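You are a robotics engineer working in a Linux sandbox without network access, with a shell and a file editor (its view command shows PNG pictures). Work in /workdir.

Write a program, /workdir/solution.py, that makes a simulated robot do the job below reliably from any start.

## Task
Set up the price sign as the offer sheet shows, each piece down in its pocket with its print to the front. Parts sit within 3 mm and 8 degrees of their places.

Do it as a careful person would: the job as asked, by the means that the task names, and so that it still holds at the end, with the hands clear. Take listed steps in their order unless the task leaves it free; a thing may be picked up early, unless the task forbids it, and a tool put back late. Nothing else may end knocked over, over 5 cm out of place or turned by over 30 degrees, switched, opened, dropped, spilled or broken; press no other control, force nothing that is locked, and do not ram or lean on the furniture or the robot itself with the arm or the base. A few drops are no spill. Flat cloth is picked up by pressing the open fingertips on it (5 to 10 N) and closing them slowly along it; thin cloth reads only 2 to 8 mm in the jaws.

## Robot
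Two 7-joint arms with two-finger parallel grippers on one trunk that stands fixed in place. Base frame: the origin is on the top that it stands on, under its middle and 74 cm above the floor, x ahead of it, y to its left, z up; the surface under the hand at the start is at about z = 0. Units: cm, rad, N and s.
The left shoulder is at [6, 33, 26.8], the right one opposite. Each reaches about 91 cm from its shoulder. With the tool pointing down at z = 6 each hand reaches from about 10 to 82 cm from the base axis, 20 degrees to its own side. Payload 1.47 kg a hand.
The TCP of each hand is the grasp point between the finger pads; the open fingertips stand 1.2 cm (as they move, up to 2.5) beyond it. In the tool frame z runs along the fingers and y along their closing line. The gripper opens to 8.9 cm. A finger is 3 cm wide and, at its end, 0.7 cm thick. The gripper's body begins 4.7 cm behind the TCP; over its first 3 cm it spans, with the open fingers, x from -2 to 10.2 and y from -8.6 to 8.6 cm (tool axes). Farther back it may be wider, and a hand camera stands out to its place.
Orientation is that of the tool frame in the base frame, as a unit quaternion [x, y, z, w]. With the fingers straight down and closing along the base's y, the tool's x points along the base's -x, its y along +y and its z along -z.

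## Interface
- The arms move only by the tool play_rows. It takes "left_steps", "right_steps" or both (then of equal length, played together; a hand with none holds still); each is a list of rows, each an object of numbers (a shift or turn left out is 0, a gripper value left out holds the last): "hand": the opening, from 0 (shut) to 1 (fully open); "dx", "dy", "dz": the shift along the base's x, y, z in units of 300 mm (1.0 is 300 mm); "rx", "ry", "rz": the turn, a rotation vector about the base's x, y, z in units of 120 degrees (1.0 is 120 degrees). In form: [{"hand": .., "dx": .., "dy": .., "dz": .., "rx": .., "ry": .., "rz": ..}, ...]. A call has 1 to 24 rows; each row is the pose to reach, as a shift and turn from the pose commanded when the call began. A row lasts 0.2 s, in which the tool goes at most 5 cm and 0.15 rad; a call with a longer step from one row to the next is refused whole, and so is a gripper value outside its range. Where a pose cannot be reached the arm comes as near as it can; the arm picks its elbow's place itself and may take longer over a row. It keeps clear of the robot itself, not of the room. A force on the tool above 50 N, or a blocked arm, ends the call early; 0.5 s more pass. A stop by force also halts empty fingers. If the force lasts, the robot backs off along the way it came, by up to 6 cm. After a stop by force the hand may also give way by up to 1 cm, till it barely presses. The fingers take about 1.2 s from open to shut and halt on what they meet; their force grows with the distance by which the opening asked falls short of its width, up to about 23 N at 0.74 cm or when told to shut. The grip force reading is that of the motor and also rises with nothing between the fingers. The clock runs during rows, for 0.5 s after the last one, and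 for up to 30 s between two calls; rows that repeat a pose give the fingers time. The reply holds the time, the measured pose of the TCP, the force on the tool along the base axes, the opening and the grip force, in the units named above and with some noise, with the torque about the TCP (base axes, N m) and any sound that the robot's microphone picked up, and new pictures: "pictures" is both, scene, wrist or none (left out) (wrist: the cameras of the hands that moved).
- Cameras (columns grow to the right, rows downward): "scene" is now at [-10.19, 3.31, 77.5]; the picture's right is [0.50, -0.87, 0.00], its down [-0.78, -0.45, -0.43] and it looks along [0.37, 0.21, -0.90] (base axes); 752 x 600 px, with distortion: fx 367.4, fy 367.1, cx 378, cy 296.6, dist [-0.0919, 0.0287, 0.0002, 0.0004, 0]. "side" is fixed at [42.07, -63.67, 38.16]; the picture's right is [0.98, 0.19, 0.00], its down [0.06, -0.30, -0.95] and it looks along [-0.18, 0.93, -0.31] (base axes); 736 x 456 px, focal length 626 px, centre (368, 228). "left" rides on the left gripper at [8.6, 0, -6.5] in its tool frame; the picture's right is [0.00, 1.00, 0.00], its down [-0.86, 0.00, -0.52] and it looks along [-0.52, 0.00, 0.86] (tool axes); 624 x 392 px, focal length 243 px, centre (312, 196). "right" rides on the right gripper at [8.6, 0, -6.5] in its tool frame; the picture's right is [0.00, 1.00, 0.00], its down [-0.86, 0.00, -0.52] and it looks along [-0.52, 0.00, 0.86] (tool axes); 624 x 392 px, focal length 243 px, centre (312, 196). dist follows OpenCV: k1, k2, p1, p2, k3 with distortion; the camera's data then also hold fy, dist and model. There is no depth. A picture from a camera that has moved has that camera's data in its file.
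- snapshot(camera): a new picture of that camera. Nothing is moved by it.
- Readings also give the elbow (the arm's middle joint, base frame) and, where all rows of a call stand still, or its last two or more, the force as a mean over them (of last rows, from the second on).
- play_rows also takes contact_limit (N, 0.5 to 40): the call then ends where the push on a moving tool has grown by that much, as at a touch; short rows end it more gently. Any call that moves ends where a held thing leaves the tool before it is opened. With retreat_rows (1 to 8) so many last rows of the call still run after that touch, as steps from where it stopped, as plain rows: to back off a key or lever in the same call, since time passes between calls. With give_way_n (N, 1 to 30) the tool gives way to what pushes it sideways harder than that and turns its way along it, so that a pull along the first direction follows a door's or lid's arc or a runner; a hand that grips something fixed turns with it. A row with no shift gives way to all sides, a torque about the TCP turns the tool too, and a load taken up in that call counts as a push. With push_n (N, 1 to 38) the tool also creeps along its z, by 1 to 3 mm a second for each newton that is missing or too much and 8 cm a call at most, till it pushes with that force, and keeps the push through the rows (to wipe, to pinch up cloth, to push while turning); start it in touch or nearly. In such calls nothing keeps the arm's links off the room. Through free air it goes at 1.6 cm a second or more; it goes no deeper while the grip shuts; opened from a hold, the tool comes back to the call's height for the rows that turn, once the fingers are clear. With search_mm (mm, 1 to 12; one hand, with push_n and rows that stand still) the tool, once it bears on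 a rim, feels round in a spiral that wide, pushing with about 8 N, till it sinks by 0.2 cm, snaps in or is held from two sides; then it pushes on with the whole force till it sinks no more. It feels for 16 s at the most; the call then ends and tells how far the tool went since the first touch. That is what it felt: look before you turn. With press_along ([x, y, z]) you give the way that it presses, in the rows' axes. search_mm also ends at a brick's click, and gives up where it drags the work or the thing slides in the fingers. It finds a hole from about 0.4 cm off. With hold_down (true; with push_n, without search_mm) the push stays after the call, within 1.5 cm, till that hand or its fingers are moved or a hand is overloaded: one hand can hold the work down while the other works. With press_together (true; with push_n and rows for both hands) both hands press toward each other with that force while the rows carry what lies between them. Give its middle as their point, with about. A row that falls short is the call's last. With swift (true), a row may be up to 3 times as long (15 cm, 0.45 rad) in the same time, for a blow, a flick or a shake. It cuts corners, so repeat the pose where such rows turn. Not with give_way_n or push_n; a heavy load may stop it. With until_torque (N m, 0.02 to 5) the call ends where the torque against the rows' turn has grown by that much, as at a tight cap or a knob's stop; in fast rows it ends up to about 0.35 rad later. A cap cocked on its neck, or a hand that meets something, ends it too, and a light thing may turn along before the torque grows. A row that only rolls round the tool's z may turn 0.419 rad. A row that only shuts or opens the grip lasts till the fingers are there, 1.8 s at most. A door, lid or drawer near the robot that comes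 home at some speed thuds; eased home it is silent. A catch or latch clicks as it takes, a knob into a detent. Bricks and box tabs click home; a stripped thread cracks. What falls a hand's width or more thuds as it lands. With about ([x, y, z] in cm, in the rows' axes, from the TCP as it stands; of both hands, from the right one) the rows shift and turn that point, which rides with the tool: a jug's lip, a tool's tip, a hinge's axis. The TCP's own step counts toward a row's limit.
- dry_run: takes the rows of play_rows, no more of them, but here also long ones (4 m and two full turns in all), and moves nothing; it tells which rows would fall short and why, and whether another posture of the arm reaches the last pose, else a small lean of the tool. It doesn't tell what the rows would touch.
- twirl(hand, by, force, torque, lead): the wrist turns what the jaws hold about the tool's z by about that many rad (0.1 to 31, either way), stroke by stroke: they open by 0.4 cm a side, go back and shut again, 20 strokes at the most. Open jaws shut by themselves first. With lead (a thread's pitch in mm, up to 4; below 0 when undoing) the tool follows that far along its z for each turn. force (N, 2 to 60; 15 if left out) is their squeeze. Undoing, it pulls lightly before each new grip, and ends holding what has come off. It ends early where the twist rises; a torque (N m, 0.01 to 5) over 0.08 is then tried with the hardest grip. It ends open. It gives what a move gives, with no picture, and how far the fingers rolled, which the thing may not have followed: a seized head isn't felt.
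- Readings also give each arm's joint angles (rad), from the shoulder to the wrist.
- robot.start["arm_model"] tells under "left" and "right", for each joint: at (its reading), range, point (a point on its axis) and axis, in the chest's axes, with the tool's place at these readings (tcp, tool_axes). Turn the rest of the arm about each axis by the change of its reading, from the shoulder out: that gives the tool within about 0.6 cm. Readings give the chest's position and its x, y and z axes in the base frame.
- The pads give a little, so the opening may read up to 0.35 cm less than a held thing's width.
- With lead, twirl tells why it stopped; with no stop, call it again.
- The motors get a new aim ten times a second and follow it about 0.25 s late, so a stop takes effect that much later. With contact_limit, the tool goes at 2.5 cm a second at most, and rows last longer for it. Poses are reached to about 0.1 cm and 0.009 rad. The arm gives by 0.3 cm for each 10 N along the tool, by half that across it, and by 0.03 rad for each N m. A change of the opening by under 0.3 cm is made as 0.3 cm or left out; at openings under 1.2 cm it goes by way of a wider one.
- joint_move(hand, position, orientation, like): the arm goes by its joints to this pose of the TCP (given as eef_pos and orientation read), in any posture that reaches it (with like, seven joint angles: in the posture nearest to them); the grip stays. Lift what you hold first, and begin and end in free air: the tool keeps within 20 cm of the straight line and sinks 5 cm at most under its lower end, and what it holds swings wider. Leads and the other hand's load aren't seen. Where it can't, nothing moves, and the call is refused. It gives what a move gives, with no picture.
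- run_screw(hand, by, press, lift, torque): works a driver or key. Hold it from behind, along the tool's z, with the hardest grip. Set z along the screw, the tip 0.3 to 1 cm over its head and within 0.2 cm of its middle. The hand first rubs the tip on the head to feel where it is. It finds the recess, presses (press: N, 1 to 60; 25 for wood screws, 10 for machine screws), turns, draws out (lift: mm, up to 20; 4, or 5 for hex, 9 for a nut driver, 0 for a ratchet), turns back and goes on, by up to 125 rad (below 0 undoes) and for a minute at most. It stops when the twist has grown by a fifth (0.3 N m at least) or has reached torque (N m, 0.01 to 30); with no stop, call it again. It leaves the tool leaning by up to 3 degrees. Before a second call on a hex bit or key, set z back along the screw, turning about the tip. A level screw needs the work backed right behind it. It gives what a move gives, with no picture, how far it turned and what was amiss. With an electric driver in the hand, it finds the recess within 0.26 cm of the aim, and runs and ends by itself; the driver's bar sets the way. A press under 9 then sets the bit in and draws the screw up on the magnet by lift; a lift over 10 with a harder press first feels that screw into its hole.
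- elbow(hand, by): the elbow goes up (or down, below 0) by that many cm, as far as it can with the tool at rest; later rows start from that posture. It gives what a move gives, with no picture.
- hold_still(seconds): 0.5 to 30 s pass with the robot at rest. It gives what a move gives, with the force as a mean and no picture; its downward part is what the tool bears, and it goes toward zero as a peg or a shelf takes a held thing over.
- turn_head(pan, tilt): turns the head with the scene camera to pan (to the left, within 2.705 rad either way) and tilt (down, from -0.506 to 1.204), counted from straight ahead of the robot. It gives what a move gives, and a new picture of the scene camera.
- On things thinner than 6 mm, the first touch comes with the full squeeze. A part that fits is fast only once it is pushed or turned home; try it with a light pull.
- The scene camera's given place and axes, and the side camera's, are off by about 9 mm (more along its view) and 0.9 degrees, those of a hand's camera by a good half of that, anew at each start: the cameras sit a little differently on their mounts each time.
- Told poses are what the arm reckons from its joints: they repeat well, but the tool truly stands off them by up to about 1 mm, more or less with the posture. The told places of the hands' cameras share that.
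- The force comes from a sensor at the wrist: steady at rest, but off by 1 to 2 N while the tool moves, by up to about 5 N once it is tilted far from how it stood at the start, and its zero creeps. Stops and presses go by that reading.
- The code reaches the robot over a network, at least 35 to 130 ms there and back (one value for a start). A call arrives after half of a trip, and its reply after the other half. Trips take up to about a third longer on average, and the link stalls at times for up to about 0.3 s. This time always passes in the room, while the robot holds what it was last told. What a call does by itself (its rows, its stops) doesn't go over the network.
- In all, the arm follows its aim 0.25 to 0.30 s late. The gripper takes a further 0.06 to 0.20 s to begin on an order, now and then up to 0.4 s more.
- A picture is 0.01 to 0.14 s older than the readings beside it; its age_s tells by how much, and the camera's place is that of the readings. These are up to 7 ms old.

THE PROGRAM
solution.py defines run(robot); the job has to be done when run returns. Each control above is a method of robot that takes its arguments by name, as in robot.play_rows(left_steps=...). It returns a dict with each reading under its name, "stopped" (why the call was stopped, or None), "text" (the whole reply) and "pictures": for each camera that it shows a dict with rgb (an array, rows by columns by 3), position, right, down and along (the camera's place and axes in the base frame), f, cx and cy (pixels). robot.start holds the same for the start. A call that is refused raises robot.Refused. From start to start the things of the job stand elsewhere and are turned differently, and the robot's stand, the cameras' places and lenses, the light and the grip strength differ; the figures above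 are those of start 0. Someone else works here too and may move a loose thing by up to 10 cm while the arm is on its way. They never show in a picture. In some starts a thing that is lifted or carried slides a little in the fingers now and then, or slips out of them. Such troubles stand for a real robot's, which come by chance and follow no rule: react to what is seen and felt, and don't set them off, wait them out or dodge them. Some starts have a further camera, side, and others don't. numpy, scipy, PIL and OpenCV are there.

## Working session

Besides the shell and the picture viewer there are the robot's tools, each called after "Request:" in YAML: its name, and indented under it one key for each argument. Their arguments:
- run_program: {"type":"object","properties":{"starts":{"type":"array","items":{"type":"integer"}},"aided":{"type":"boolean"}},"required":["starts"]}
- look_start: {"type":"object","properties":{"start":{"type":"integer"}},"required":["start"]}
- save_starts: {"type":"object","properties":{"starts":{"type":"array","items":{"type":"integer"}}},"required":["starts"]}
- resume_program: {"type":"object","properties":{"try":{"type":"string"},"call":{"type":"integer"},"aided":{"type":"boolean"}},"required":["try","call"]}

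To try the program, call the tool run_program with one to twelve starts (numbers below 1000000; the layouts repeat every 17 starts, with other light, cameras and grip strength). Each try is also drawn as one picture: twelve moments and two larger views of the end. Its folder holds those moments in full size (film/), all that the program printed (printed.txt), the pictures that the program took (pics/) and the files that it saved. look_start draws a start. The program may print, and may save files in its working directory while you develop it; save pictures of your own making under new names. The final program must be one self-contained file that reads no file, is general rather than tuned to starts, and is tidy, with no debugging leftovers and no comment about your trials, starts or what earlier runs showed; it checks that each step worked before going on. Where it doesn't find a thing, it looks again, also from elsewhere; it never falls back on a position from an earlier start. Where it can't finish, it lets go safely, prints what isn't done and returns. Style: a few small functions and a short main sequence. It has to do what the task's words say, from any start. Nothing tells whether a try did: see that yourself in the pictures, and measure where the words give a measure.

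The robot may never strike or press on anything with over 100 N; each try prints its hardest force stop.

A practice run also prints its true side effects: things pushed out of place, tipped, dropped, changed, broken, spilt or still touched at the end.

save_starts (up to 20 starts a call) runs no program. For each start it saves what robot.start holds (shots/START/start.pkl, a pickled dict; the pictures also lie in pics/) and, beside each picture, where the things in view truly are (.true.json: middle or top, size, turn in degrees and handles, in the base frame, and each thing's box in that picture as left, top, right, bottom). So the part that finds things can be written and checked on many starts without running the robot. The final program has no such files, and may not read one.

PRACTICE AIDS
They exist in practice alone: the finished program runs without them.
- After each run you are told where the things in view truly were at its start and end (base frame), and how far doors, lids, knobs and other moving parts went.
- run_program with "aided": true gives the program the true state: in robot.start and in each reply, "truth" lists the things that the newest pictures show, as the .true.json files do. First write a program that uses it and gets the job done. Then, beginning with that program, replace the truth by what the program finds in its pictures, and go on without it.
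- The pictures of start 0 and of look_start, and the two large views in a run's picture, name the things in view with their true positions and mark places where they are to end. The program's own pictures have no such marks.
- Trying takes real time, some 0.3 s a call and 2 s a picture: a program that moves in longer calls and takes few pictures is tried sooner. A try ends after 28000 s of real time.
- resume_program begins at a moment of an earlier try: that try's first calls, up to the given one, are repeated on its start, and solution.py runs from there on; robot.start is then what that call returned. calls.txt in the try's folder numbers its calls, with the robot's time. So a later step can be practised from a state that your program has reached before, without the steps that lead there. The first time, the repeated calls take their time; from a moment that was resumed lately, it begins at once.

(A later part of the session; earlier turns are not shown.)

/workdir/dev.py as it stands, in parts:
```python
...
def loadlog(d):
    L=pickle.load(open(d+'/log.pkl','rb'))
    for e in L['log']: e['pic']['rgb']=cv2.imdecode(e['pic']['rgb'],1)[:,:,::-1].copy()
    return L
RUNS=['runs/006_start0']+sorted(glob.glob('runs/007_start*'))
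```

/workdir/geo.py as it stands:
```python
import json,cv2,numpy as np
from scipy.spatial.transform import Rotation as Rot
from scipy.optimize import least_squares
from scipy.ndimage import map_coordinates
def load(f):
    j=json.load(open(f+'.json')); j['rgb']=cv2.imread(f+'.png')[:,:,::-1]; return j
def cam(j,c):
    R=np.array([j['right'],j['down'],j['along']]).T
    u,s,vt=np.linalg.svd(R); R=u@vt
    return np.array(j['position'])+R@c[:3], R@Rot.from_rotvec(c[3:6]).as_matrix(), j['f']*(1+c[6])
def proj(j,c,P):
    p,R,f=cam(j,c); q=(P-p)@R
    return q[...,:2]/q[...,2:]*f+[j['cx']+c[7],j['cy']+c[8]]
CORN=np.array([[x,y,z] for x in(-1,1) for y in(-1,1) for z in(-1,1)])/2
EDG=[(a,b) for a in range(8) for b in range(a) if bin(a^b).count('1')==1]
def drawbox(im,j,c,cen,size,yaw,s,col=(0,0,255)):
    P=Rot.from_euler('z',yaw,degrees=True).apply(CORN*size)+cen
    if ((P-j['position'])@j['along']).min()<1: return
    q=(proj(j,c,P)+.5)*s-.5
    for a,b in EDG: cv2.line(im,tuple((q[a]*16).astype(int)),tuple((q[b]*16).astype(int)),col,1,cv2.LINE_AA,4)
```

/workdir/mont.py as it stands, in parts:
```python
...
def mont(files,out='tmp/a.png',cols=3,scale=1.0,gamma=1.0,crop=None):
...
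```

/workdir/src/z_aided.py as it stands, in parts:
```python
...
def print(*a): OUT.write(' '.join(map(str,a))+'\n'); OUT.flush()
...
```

View /workdir/tmp/a.png

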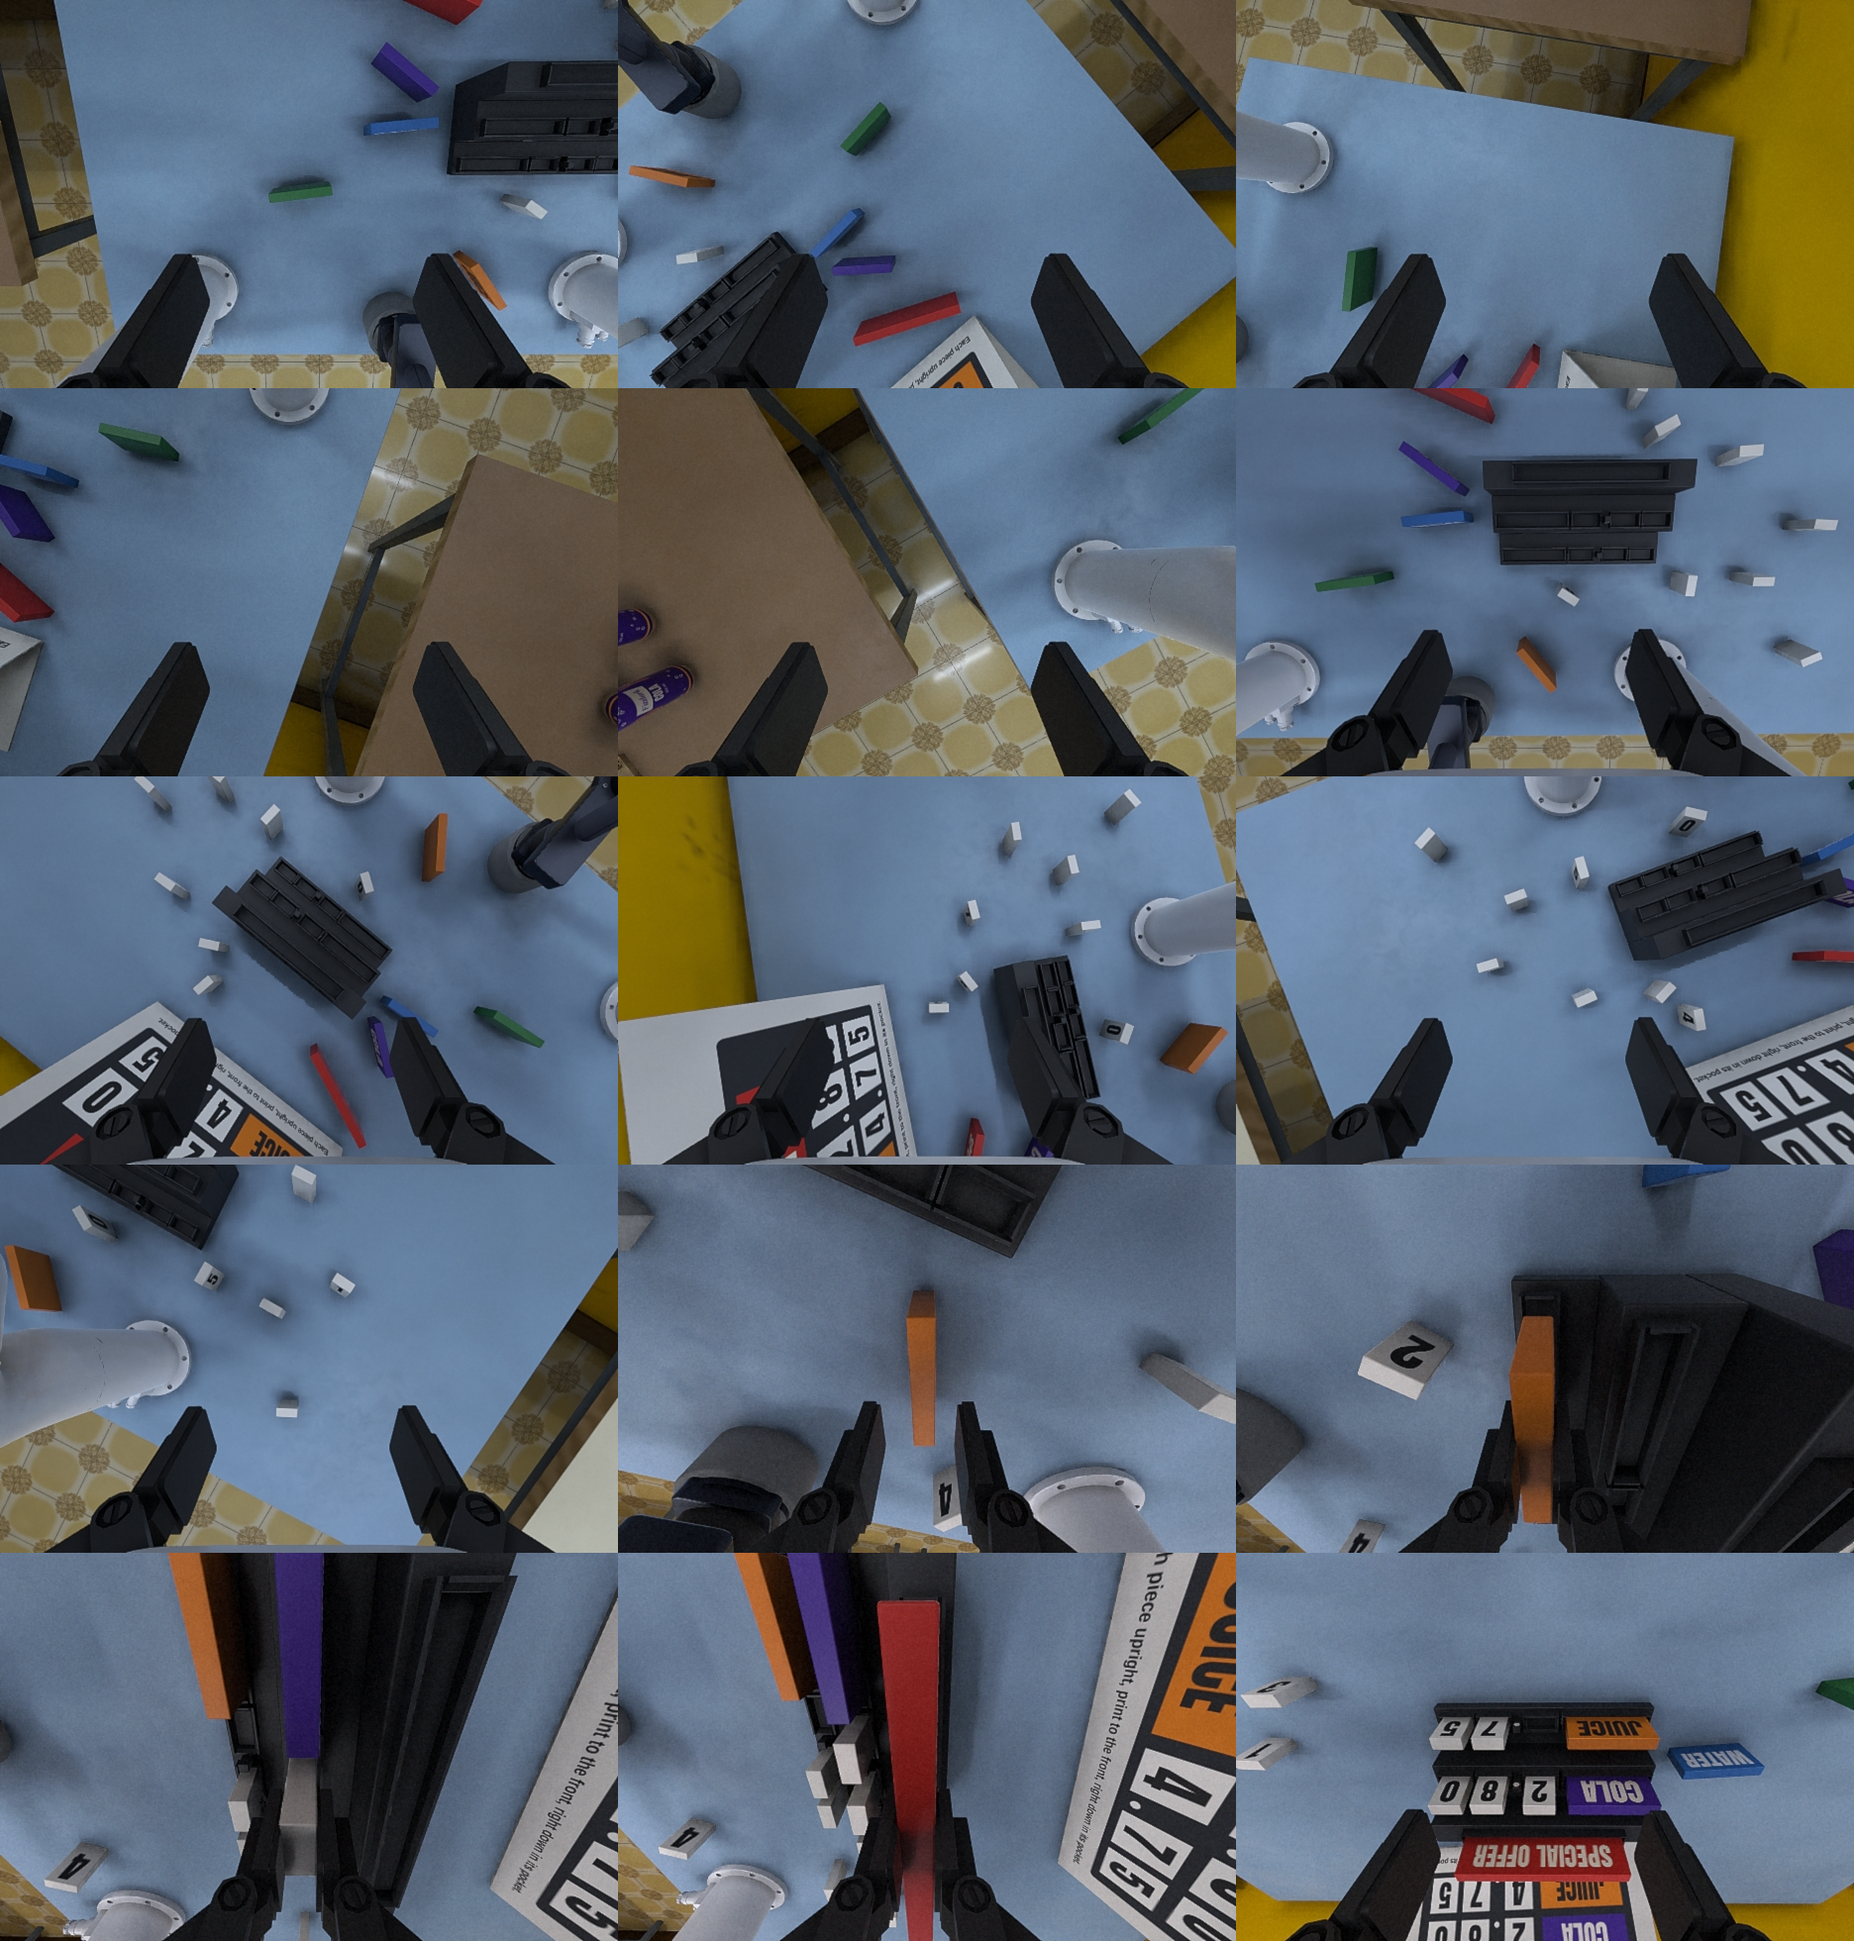

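```bash
cd /workdir && ls && cat src/a_geometry.py
```

```text
dev.py
geo.py
kin.py
mont.py
pics
runs
shots
solution.py
src
start0
t1.py
t2.py
t2lib.py
t3.py
t4.py
t5.py
tmp
"""Set up the price sign as the offer sheet shows. Lengths are in cm, in the base frame."""
import itertools
from dataclasses import dataclass, field, replace

import cv2
import numpy as np
from scipy.optimize import linear_sum_assignment
from scipy.spatial.transform import Rotation

X, Y, Z = np.eye(3)
CORNERS = np.array(list(itertools.product((-.5, .5), repeat=3)))

# Pieces, stand and sheet share their axes: x to the reader's right, y away from the reader, z up.
THICK, HIGH = 1.4, 4.8
HEADER, PLATE, DIGIT = 17.0, 9.0, 3.2
TIERS = [((0, -4.1, .8), (25, 5, 1.6)), ((0, .9, 2.9), (25, 5, 5.8)), ((0, 5, 5), (25, 3.2, 10))]
RIMS = [((0, -5, 2.1), (24.2, 2.2, 1)), ((0, 0, 6.3), (24.2, 2.2, 1)), ((0, 5, 10.5), (18.2, 2.2, 1))]
ROW = [(-7.05, PLATE), (.3, DIGIT), (5.53, DIGIT), (9.72, DIGIT)]
POCKETS = [((x, y, z + HIGH / 2), length) for y, z in ((-5, 1.6), (0, 5.8)) for x, length in ROW]
POCKETS += [((0, 5, 10 + HIGH / 2), HEADER)]
TIP = 2.45  # how far the fingertips stand beyond the TCP when they are nearly shut


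class Trouble(Exception):
    """A step did not work."""


def turn(rotvec):
    return cv2.Rodrigues(np.asarray(rotvec, float))[0]


def rotvec(matrix):
    return Rotation.from_matrix(matrix).as_rotvec()


@dataclass(eq=False)
class Box:
    """A pose with a size; without a size it is just a pose."""
    p: np.ndarray
    R: np.ndarray = field(default_factory=lambda: np.eye(3))
    size: np.ndarray = (0, 0, 0)

    def __post_init__(self):
        self.p, self.size = np.array(self.p, float), np.array(self.size, float)

    def __matmul__(self, other):
        return replace(other, p=self.out(other.p), R=self.R @ other.R)

    def out(self, points):
        return points @ self.R.T + self.p

    def into(self, points):
        return (points - self.p) @ self.R

    def inverse(self):
        return Box(-self.p @ self.R, self.R.T)

    def shifted(self, by):
        return replace(self, p=self.p + by)

    def corners(self):
        return self.out(CORNERS * self.size)

    def surface(self, step=1.0):
        axes = [np.linspace(-.5, .5, int(np.ceil(s / step)) + 1) for s in self.size]
        grid = np.stack(np.meshgrid(*axes), -1).reshape(-1, 3)
        return self.out(grid[abs(grid).max(1) > .499] * self.size)


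def clearance(points, boxes):
    """The least distance from the points to the boxes, negative inside."""
    low, high = points.min(0), points.max(0)
    least = 10.0
    for box in boxes:
        reach = abs(box.R) @ box.size / 2 + least
        if (box.p + reach > low).all() and (box.p - reach < high).all():
            d = abs(box.into(points)) - box.size / 2
            least = min(least, (np.linalg.norm(d.clip(0), axis=1) + d.max(1).clip(None, 0)).min())
    return least


TABLE = Box((30, 0, -10), size=(300, 300, 20))
POST = [Box((0, 0, 4.8), turn(Z * a), (9.2, 3.8, 9.6)) for a in np.arange(4) * np.pi / 4]
POST += [Box((-2, 0, 10.8), size=(19.5, 5.2, 2.8)), Box((-8, 0, 44), turn(Y * -.25), (4, 4, 68))]
```

```bash
cd /workdir && cat src/b_arm.py && cat src/z_aided.py && cat dev.py mont.py
```

```text
def tool_axes(heading, lean=0.0):
    """Fingers down, the hand camera looking along heading, the fingers leant that way by lean."""
    return turn(Z * heading) @ turn(Y * -lean) @ np.diag([-1., 1, -1])


def finger_boxes(opening):
    boxes = []
    for side in (-1, 1):
        pad = side * opening / 2
        boxes += [Box((0, pad + side * .35, 2.0), size=(3.0, .7, .9)),
                  Box((0, pad + side * .7, -.2), size=(3.1, 1.4, 3.7)),
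                  Box((0, pad + side * 2.9, -3.9), turn(X * side * -.68), (2.6, 4.8, 1.4))]
    return boxes


HAND_BOXES = [Box((0, 0, -6.3), size=(5, 11.4, 3.2)), Box((0, 0, -11.5), size=(7, 10.6, 7.2)),
              Box((-4.2, 0, -10.2), size=(2.4, 2.8, 4.4)), Box((9.4, 0, -8.4), size=(3.4, 3.2, 3.8)),
              Box((6, 0, -10.5), turn(Y * -.6), (5.4, 1.4, 1.4))]
HAND_POINTS = np.vstack([box.surface(1.3) for box in HAND_BOXES])


def hand_points(opening):
    return np.vstack([box.surface(.8) for box in finger_boxes(opening)] + [HAND_POINTS])


class Arm:
    """One arm: its kinematics, its last readings and its moves."""

    def __init__(self, robot, name):
        self.robot, self.name, self.reading = robot, name, robot.start
        model = robot.start["arm_model"][name]
        chest = Box(robot.start["chest position"], np.array(robot.start["chest axes"]).T)
        self.at, self.points = np.array(model["at"]), chest.out(np.array(model["point"]))
        self.axes = np.array(model["axis"]) @ chest.R.T
        self.low, self.high = np.array(model["range"]).T + [[.06], [-.06]]
        self.home = chest @ Box(model["tcp"], turn(rotvec(np.array(model["tool_axes"]).T)))
        self.base = self.points[0] * (1, 1, 0)
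        self.column = [Box(self.base + Z * 16, turn(Z * a), (11, 4.6, 32)) for a in np.arange(4) * np.pi / 4]
        self.column += [Box(self.base + (-2, 0, 1), size=(17, 12.6, 2))]

    def read(self, key):
        return np.array(self.reading[f"{self.name}_{key}"], float)

    @property
    def pose(self):
        return Box(self.read("eef_pos"), Rotation.from_quat(self.read("orientation")).as_matrix())

    def forward(self, q):
        """The tool's pose, and a point and the axis of each joint."""
        R, t, points, axes = np.eye(3), np.zeros(3), [], []
        for point, axis, angle in zip(self.points, self.axes, q - self.at):
            points.append(R @ point + t)
            axes.append(R @ axis)
            R = R @ turn(axis * angle)
            t = points[-1] - R @ point
        return Box(R @ self.home.p + t, R @ self.home.R), np.array(points), np.array(axes)

    def solve(self, goal, q, free_wrist=False):
        """The joint angles near q that reach the goal, or None."""
        for step in range(30):
            tool, points, axes = self.forward(q)
            error = np.r_[goal.p - tool.p, 20 * cv2.Rodrigues(goal.R @ tool.R.T)[0].ravel()]
            if np.linalg.norm(error) < .03:
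                return q
            J = np.vstack([np.cross(axes, tool.p - points).T, 20 * axes.T])
            for _ in range(2):
                d = J.T @ np.linalg.solve(J @ J.T + .3 * np.eye(6), error)
                J = J * ~((q <= self.low) & (d < 0) | (q >= self.high) & (d > 0))
            q = q + d / max(1, abs(d).max() / .4)
            if free_wrist and step < 8:
                q[6] = (q[6] + np.pi) % (2 * np.pi) - np.pi
            q = q.clip(self.low, self.high)
        return None

    def postures(self, goal):
        """Joint angles that reach the goal, the plainest first."""
        away = goal.out(Z * -20) - self.base
        for swivel, wrist in ((0, 0), (.6, 0), (-.6, 0), (0, 1.5), (0, -1.5), (0, 2.8), (0, -2.8)):
            q = np.array([np.arctan2(away[1], away[0]) * self.axes[0, 2] - swivel, -.2, swivel,
                          2.3, wrist, np.cos(wrist), 0])
            tool, _, axes = self.forward(q)
            q[6] = np.arctan2(np.cross(tool.R[:, 0], goal.R[:, 0]) @ axes[6], tool.R[:, 0] @ goal.R[:, 0])
            q = self.solve(goal, q, free_wrist=True)
            if q is not None:
                yield q

    def skeleton(self, q):
        """Points along the links, from the shoulder to the flange, and the tool's pose."""
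        tool, points, axes = self.forward(q)
        forearm = points[4] + axes[4] * ((points[3] - points[4]) @ axes[4])
        joints = [points[1], points[2], points[3], forearm, points[4], tool.out(Z * -24.7), tool.out(Z * -17)]
        counts = (6, 1, 2, 7, 2, 2)
        return np.vstack([np.linspace(a, b, n + 1)[1:] for a, b, n in zip(joints, joints[1:], counts)]), tool

    def link_room(self, q, boxes):
        """How far the links stay from the boxes, and the wrist from the arm's own column."""
        links, _ = self.skeleton(q)
        boxes = [box for box in boxes if box not in self.column]
        return min(clearance(links[1:-4], boxes) - 6.5, clearance(links[-4:], boxes) - 4.6,
                   clearance(links[-5:], self.column) - 4.6, np.linalg.norm(links[-5:] - self.points[1], axis=1).min() - 13)

    def call(self, control, **arguments):
        self.reading = getattr(self.robot, control)(**arguments)
        return self.reading

    def rows(self, goals, speed):
        """Rows through the goals, at most speed cm apart."""
        here, rows, last = self.pose, [], self.pose
        for goal in goals:
            spin = rotvec(goal.R @ last.R.T)
            n = int(np.ceil(max(np.linalg.norm(goal.p - last.p) / speed, np.linalg.norm(spin) / .13, 1)))
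            for share in np.arange(1, n + 1) / n:
                shift = (last.p + (goal.p - last.p) * share - here.p) / 30
                angle = rotvec(turn(spin * share) @ last.R @ here.R.T) / np.radians(120)
                rows.append(dict(zip(("dx", "dy", "dz", "rx", "ry", "rz"), map(float, (*shift, *angle)))))
            last = goal
        return rows

    def reaches(self, *goals):
        reply = self.robot.dry_run(**{f"{self.name}_steps": self.rows(goals, 3)[:24]})
        return "fall short" not in reply["text"]

    def line(self, goal, speed=3.0, **options):
        """Move straight to the goal; returns why the move was stopped, or None."""
        rows = self.rows([goal], speed)
        return self.call("play_rows", **{f"{self.name}_steps": rows}, **options)["stopped"]

    def swing(self, goal, q):
        """Move by the joints; returns why the move was stopped, or None."""
        return self.call("joint_move", hand=self.name, position=goal.p.tolist(), like=q.tolist(),
                         orientation=Rotation.from_matrix(goal.R).as_quat().tolist())["stopped"]

    def grip(self, opening):
        self.call("play_rows", **{f"{self.name}_steps": [{"hand": float(np.clip(opening / 8.89, 0, 1))}]})
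        return float(self.read("grip_width"))

import pickle
LOG=[]
OUT=open('out.txt','w')
def print(*a): OUT.write(' '.join(map(str,a))+'\n'); OUT.flush()
def snap(arm,tag):
    arm.call("hold_still",seconds=.5)
    r=arm.robot.snapshot(camera=arm.name)
    pic=dict(r['pictures'][arm.name]); pic['rgb']=cv2.imencode('.png',pic['rgb'][:,:,::-1])[1]
    LOG.append(dict(tag=tag,arm=arm.name,pic=pic,tool=(arm.pose.p,arm.pose.R),w=float(arm.read('grip_width')),q=arm.read('joint angles'),truth=r['truth'],t=arm.reading['t']))
    for t in r['truth']: TRUTH[t['name']]=t
TRUTH={}
def tbox(n):
    t=TRUTH[n]; return Box(t['centre'],turn(Z*np.radians(t['yaw'])),t['size'])
ORDER=['juice plate','number four block','number seven block','number five block','cola plate','number two block','number eight block','number zero block','offer header']
SURVEY=[((24,14,30),180,-20),((40,14,32),-40,-30),((52,28,33),-80,-35),((38,48,30),20,-30),((18,56,30),150,-25)]
def run(robot):
    try: run_(robot)
    finally: pickle.dump(dict(log=LOG,start={k:v for k,v in robot.start.items() if k!='pictures'}),open('log.pkl','wb'))
def run_(robot):
    for t in robot.start['truth']: TRUTH[t['name']]=t
    arms=[Arm(robot,n) for n in('left','right')]
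    def go(a,goal,obst=()):
        for q in a.postures(goal):
            if a.link_room(q,obst)<0: continue
            try:
                s=a.swing(goal,q)
                if s: print('stopped',s)
                return True
            except robot.Refused as e: print('refused',a.name,goal.p,q.round(2))
    def park(a):
        s=np.sign(a.base[1]); go(a,Box((28,s*52,34),tool_axes(s*2.6)))
    for a in arms: a.line(a.pose.shifted(Z*max(0,33-a.pose.p[2])))
    park(arms[1])
    for a in arms:
        s=np.sign(a.base[1])
        for p,h,l in SURVEY:
            if go(a,Box(np.array(p)*(1,s,1),tool_axes(np.radians(h*s),np.radians(l)))): snap(a,'survey')
        park(a)
    for name,(pp,length) in zip(ORDER,POCKETS):
      for attempt in range(2):
        stand=tbox('price sign stand'); stand.p[2]=0; sheet=tbox('offer sheet'); sheet.p[2]=0
        fixed=[TABLE,*POST,*arms[0].column,*arms[1].column,*[stand@Box(p,size=s) for p,s in TIERS+RIMS],sheet@Box((0,-2.9,13.25),turn(X*-.468),(42,.4,29.7))]
        obst=fixed+[tbox(n) for n in TRUTH if n!=name and TRUTH[n]['size'][2]<10]
        piece=tbox(name); goal=stand@Box(pp,size=piece.size)
        if TRUTH[name]['tilt']>5: print('NOT UPRIGHT',TRUTH[name]); break
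        cands=[]
        for w in(3.4,2.6):
          H=hand_points(w); H2=hand_points(2.2)
          for flip in(0,np.pi):
            for lean in np.radians(np.arange(-60,61,10)):
                for off in {0,*([-length/4,length/4,-length/2+1.6,length/2-1.6] if length>4 else [])}:
                    R=tool_axes(flip,lean); g=Box(np.array([off,0,.2])-R[:,2]*TIP,R)
                    c1=min(clearance((piece@g).shifted(Z*h).out(H),obst) for h in(0,1.5,3,5,8,12))
                    c2=min(clearance((goal@g).shifted(Z*h).out(H2),obst) for h in(0,2,4))
                    if min(c1,c2)>.15: cands.append((abs(lean)*2+abs(off)*.1+(3.4-w)*.3+2*max(0,.9-c1)+2*max(0,.7-c2),g,w,lean,off,c1,c2))
        cands.sort(key=lambda c:c[0]); plans=[]
        for c in cands:
            if len(plans)>20 and c[0]>sorted(p[0] for p in plans)[10]: break
            g=c[1]
            for a in arms:
                def best(pose,up):
                    for k,q in enumerate(a.postures(pose)):
                        q2=a.solve(pose.shifted(Z*up),q)
                        if q2 is None: continue
                        room=min(a.link_room(x,obst) for x in(q,q2))
                        if room>0: return q2,.15*max(0,4-room)+.2*(abs(q[2])+abs(q[4])*.5)+max(0,abs(q[6])-2.6)+2*max(0,q[3]-2.9)
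                if np.linalg.norm((piece.p-a.base)[:2])>80: continue
                b1=best(piece@g,13); b2=b1 and best(goal@g,6)
                if b2: plans.append((c[0]+b1[1]+b2[1]+np.linalg.norm(piece.p-a.base)*.005,a,c,b1[0],b2[0]))
        plans.sort(key=lambda p:p[0])
        for cost,a,c,q1,q2 in plans[:30]:
            g=c[1]
            for o in arms:
                if o is not a and abs(o.pose.p[1])<50: park(o)
            if a.pose.p[2]<22: a.line(a.pose.shifted(Z*(22-a.pose.p[2])))
            try: a.swing((piece@g).shifted(Z*13),q1)
            except robot.Refused: print('  refused',a.name,np.round(c[2:],2),q1.round(2)); continue
            if a.reaches(piece@g): break
            print('  no descent',a.name,np.round(c[2:],2),q1.round(2))
        else: print('NO PLAN',name,len(cands),len(plans)); break
        print(name,a.name,'cost %.2f'%cost,'w,lean,off,c1,c2',np.round(c[2:],2),q1.round(2),q2.round(2),'t',a.reading['t'])
        a.grip(c[2]); a.line((piece@g).shifted(Z*4.5)); snap(a,'hover '+name)
        if np.linalg.norm(tbox(name).p-piece.p)>.3: print('MOVED',piece.p,TRUTH[name]); a.line((piece@g).shifted(Z*13)); continue
        s=a.line(piece@g,1.0,contact_limit=6)
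        w=a.grip(0); 
        if s or abs(w-1.3)>.25: print('  grasp',s,w,a.read('finger_force'))
        s=a.line((piece@g).shifted(Z*13))
        if s: print('LIFT',s,a.reading['text'][:300]); snap(a,'lost'); print(TRUTH[name]); a.grip(4); continue
        try:
            try: s=a.swing((goal@g).shifted(Z*max(6,18-(goal@g).p[2])),q2)
            except robot.Refused:
                print('   via'); s=a.line(a.pose.shifted(Z*10)); top=(goal@g).shifted(Z*(30-(goal@g).p[2])); q3=a.solve(top,q2); q0=a.read('joint angles')
                for t in(.25,.5,.75,1):
                    q=q0+(q3-q0)*t; s=s or a.swing(a.forward(q)[0],q)
                s=s or a.line((goal@g).shifted(Z*6))
        except robot.Refused: print('CARRY refused'); a.line(piece@g); a.grip(3); a.line((piece@g).shifted(Z*13)); break
        if s: print('CARRY',s,a.pose.p,a.reading['t']); a.call('hold_still',seconds=1); robot.snapshot(camera='scene'); snap(a,'lost'); print(TRUTH[name]); a.grip(4); continue
        s=a.line((goal@g).shifted(Z*2.5)); snap(a,'held '+name)
        held=tbox(name); d=(a.pose@g.inverse()).into(held.p); print('   in hand',d.round(2),TRUTH[name]['yaw'],TRUTH[name]['tilt'],'w',a.read('grip_width'),'F',a.read('force'),s or '')
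        if abs(d).max()>3: a.grip(4); continue
        s=a.line(a.pose.shifted(goal.p+Z*2.5-held.p))
        s=a.line(a.pose.shifted(Z*-2.4),.25,contact_limit=8); f=a.read('force')
        a.grip(2.4); a.line(a.pose.shifted(Z*5)); snap(a,'placed '+name)
        print('   placed',s,f,stand.into(tbox(name).p).round(2),TRUTH[name]['yaw'],TRUTH[name]['tilt'],'aim',pp)
        a.line(a.pose.shifted(Z*4))
        break
    a=arms[0]; park(arms[1]); a.line(a.pose.shifted(Z*max(0,24-a.pose.p[2]))); a.grip(8.9)
    if go(a,Box(stand.p+(-10,0,21),tool_axes(0,.1))): snap(a,'final')
    park(a)
import pickle,glob,cv2,numpy as np
from mont import mont
np.set_printoptions(suppress=True,linewidth=200,precision=3)
def loadlog(d):
    L=pickle.load(open(d+'/log.pkl','rb'))
    for e in L['log']: e['pic']['rgb']=cv2.imdecode(e['pic']['rgb'],1)[:,:,::-1].copy()
    return L
RUNS=['runs/006_start0']+sorted(glob.glob('runs/007_start*'))
import sys,cv2,numpy as np
def mont(files,out='tmp/a.png',cols=3,scale=1.0,gamma=1.0,crop=None):
    ims=[]
    for f in files:
        im=cv2.imread(f) if isinstance(f,str) else f
        if crop: im=im[crop[1]:crop[3],crop[0]:crop[2]]
        if gamma!=1: im=(255*(im/255.)**gamma).astype(np.uint8)
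        im=cv2.resize(im,None,fx=scale,fy=scale,interpolation=cv2.INTER_CUBIC if scale>1 else cv2.INTER_AREA)
        if isinstance(f,str): cv2.putText(im,f.split('/')[-1][:-4],(3,14),0,0.5,(0,255,255),1)
        ims.append(im)
    h=max(i.shape[0] for i in ims); w=max(i.shape[1] for i in ims)
    ims=[cv2.copyMakeBorder(i,0,h-i.shape[0],0,w-i.shape[1],cv2.BORDER_CONSTANT) for i in ims]
    while len(ims)%cols: ims.append(ims[0]*0)
    cv2.imwrite(out,np.vstack([np.hstack(ims[i:i+cols]) for i in range(0,len(ims),cols)]))
if __name__=='__main__':
    mont(sys.argv[4:],cols=int(sys.argv[1]),scale=float(sys.argv[2]),gamma=float(sys.argv[3]))
```

```bash
cd /workdir && cat > t6.py <<'E'
from dev import *
L=loadlog(RUNS[3])
ims=[e['pic']['rgb'][:,:,::-1].copy() for e in L['log'] if e['tag']=='survey']
mont(ims,cols=3,scale=0.85)
for t in L['log'][0]['truth']: print(t)
E
python3 t6.py | head -3; cat t2lib.py | head -120
```

```text
{'name': 'offer header', 'centre': [39.2, 31.2, 2.4], 'size': [17.0, 1.4, 4.8], 'yaw': -24.0, 'tilt': 0, 'foot_top_z': [0.0, 4.8]}
{'name': 'cola plate', 'centre': [5.6, 9.2, 2.4], 'size': [9.0, 1.4, 4.8], 'yaw': 12.0, 'tilt': 0, 'foot_top_z': [0.0, 4.8]}
{'name': 'number two block', 'centre': [27.5, -38.4, 2.4], 'size': [3.2, 1.4, 4.8], 'yaw': -18.0, 'tilt': 0, 'foot_top_z': [0.0, 4.8]}
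from geo import *
import sys
np.set_printoptions(suppress=True,linewidth=200)
T=[t for t in json.load(open('shots/7/pics/000_scene.true.json'))['things'] if t['size'][2]==4.8]
views=[load(f'runs/003_start7/pics/{n}_left') for n in '002 003 004 005 007 008 009 010 012 013 014 016 018'.split()]
def proj2(j,c,P):
    p,R,f=cam(j,c); q=(P-p)@R; q=q[...,:2]/q[...,2:]; r2=(q**2).sum(-1,keepdims=True)
    return q*(1+c[9]*r2)*f+[j['cx']+c[7],j['cy']+c[8]]
def boxes(g):
    B=[(np.array(t['centre'])+[*g[9+3*i:11+3*i],0],Rot.from_euler('z',t['yaw']+g[11+3*i],degrees=True).as_matrix(),np.array(t['size'])) for i,t in enumerate(T)]
    for k in range(3): B.append((np.array([(g[k]+g[k+1])/2,(g[7]+g[8])/2,g[4+k]/2]),np.eye(3),np.array([g[k+1]-g[k],g[7]-g[8],g[4+k]])))
    return B
def fingers(j):
    p,R,f=cam(j,np.zeros(10)); Rc=np.array([[0,1,0],[-.857,0,-.516],[-.516,0,.857]]).T
    Rt=R@Rc.T; o=p-Rt@[8.6,0,-6.5]
    return [(o+Rt@[0,s*5.2,-1.5],Rt,np.array([4.2,2.8,6.6])) for s in(-1,1)]+[(o+Rt@[0,s*6.5,-4],Rt,np.array([4.2,6,5])) for s in(-1,1)]
def hidden(p,P,B):
    h=np.zeros(len(P),bool)
    for c,R,s in B:
        o=(p-c)@R; d=(P-p)@R; d[d==0]=1e-9
        a=(-s/2+.02-o)/d; b=(s/2-.02-o)/d
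        t0=np.minimum(a,b).max(1); t1=np.maximum(a,b).min(1)
        h|=(t0<t1)&(t0<1)&(t1>0)
    return h
def measure(j,c,B,reach):
    out=[]; p=cam(j,c)[0]; im=cv2.GaussianBlur(j['rgb'].astype(np.float32),(0,0),.7)
    for i,(cen,R,s) in enumerate(B):
        face=np.sign((p-cen)@R)*(abs((p-cen)@R)>s/2)
        for a,b in EDG:
            m=(CORN[a]+CORN[b]); vis=((m*face)>0).sum()
            if vis!=1: continue
            n=int(max(2,np.linalg.norm((CORN[a]-CORN[b])*s)/.7)); t=((np.arange(n)+.5)/n)[:,None]*.9+.05
            L=CORN[a]*t+CORN[b]*(1-t); P=(L*s)@R.T+cen
            if ((P-p)@j['along']).min()<2: continue
            q=proj2(j,c,P); d=q[-1]-q[0]; d/=np.linalg.norm(d); nn=np.array([-d[1],d[0]])
            ok=~hidden(p,P,B+fingers(j))&(q>8).all(1)&(q<[616,384]).all(1)
            if not ok.any(): continue
            q,L=q[ok],L[ok]; u=np.arange(-reach-.5,reach+.51,.25)
            pr=0
            for o in(-1,0,1):
                S=(q[:,None]+u[None,:,None]*nn+o*d).astype(np.float32); pr=pr+cv2.remap(im,S,None,cv2.INTER_CUBIC)/3
            gr=np.linalg.norm(pr[:,4:]-pr[:,:-4],axis=2); k=gr.argmax(1); r=np.arange(len(k))
            ok=(k>0)&(k<gr.shape[1]-1)&(gr.max(1)>(25 if i>=len(T) else 12)); k=np.clip(k,1,gr.shape[1]-2)
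            y0,y1,y2=gr[r,k-1],gr[r,k],gr[r,k+1]; off=u[2:-2][k]+.25*.5*(y0-y2)/(y0-2*y1+y2-1e-6)
            for l,qq in zip(L[ok],(q+off[:,None]*nn)[ok]): out.append([i,*l,*qq,*nn])
    return np.array(out)
```

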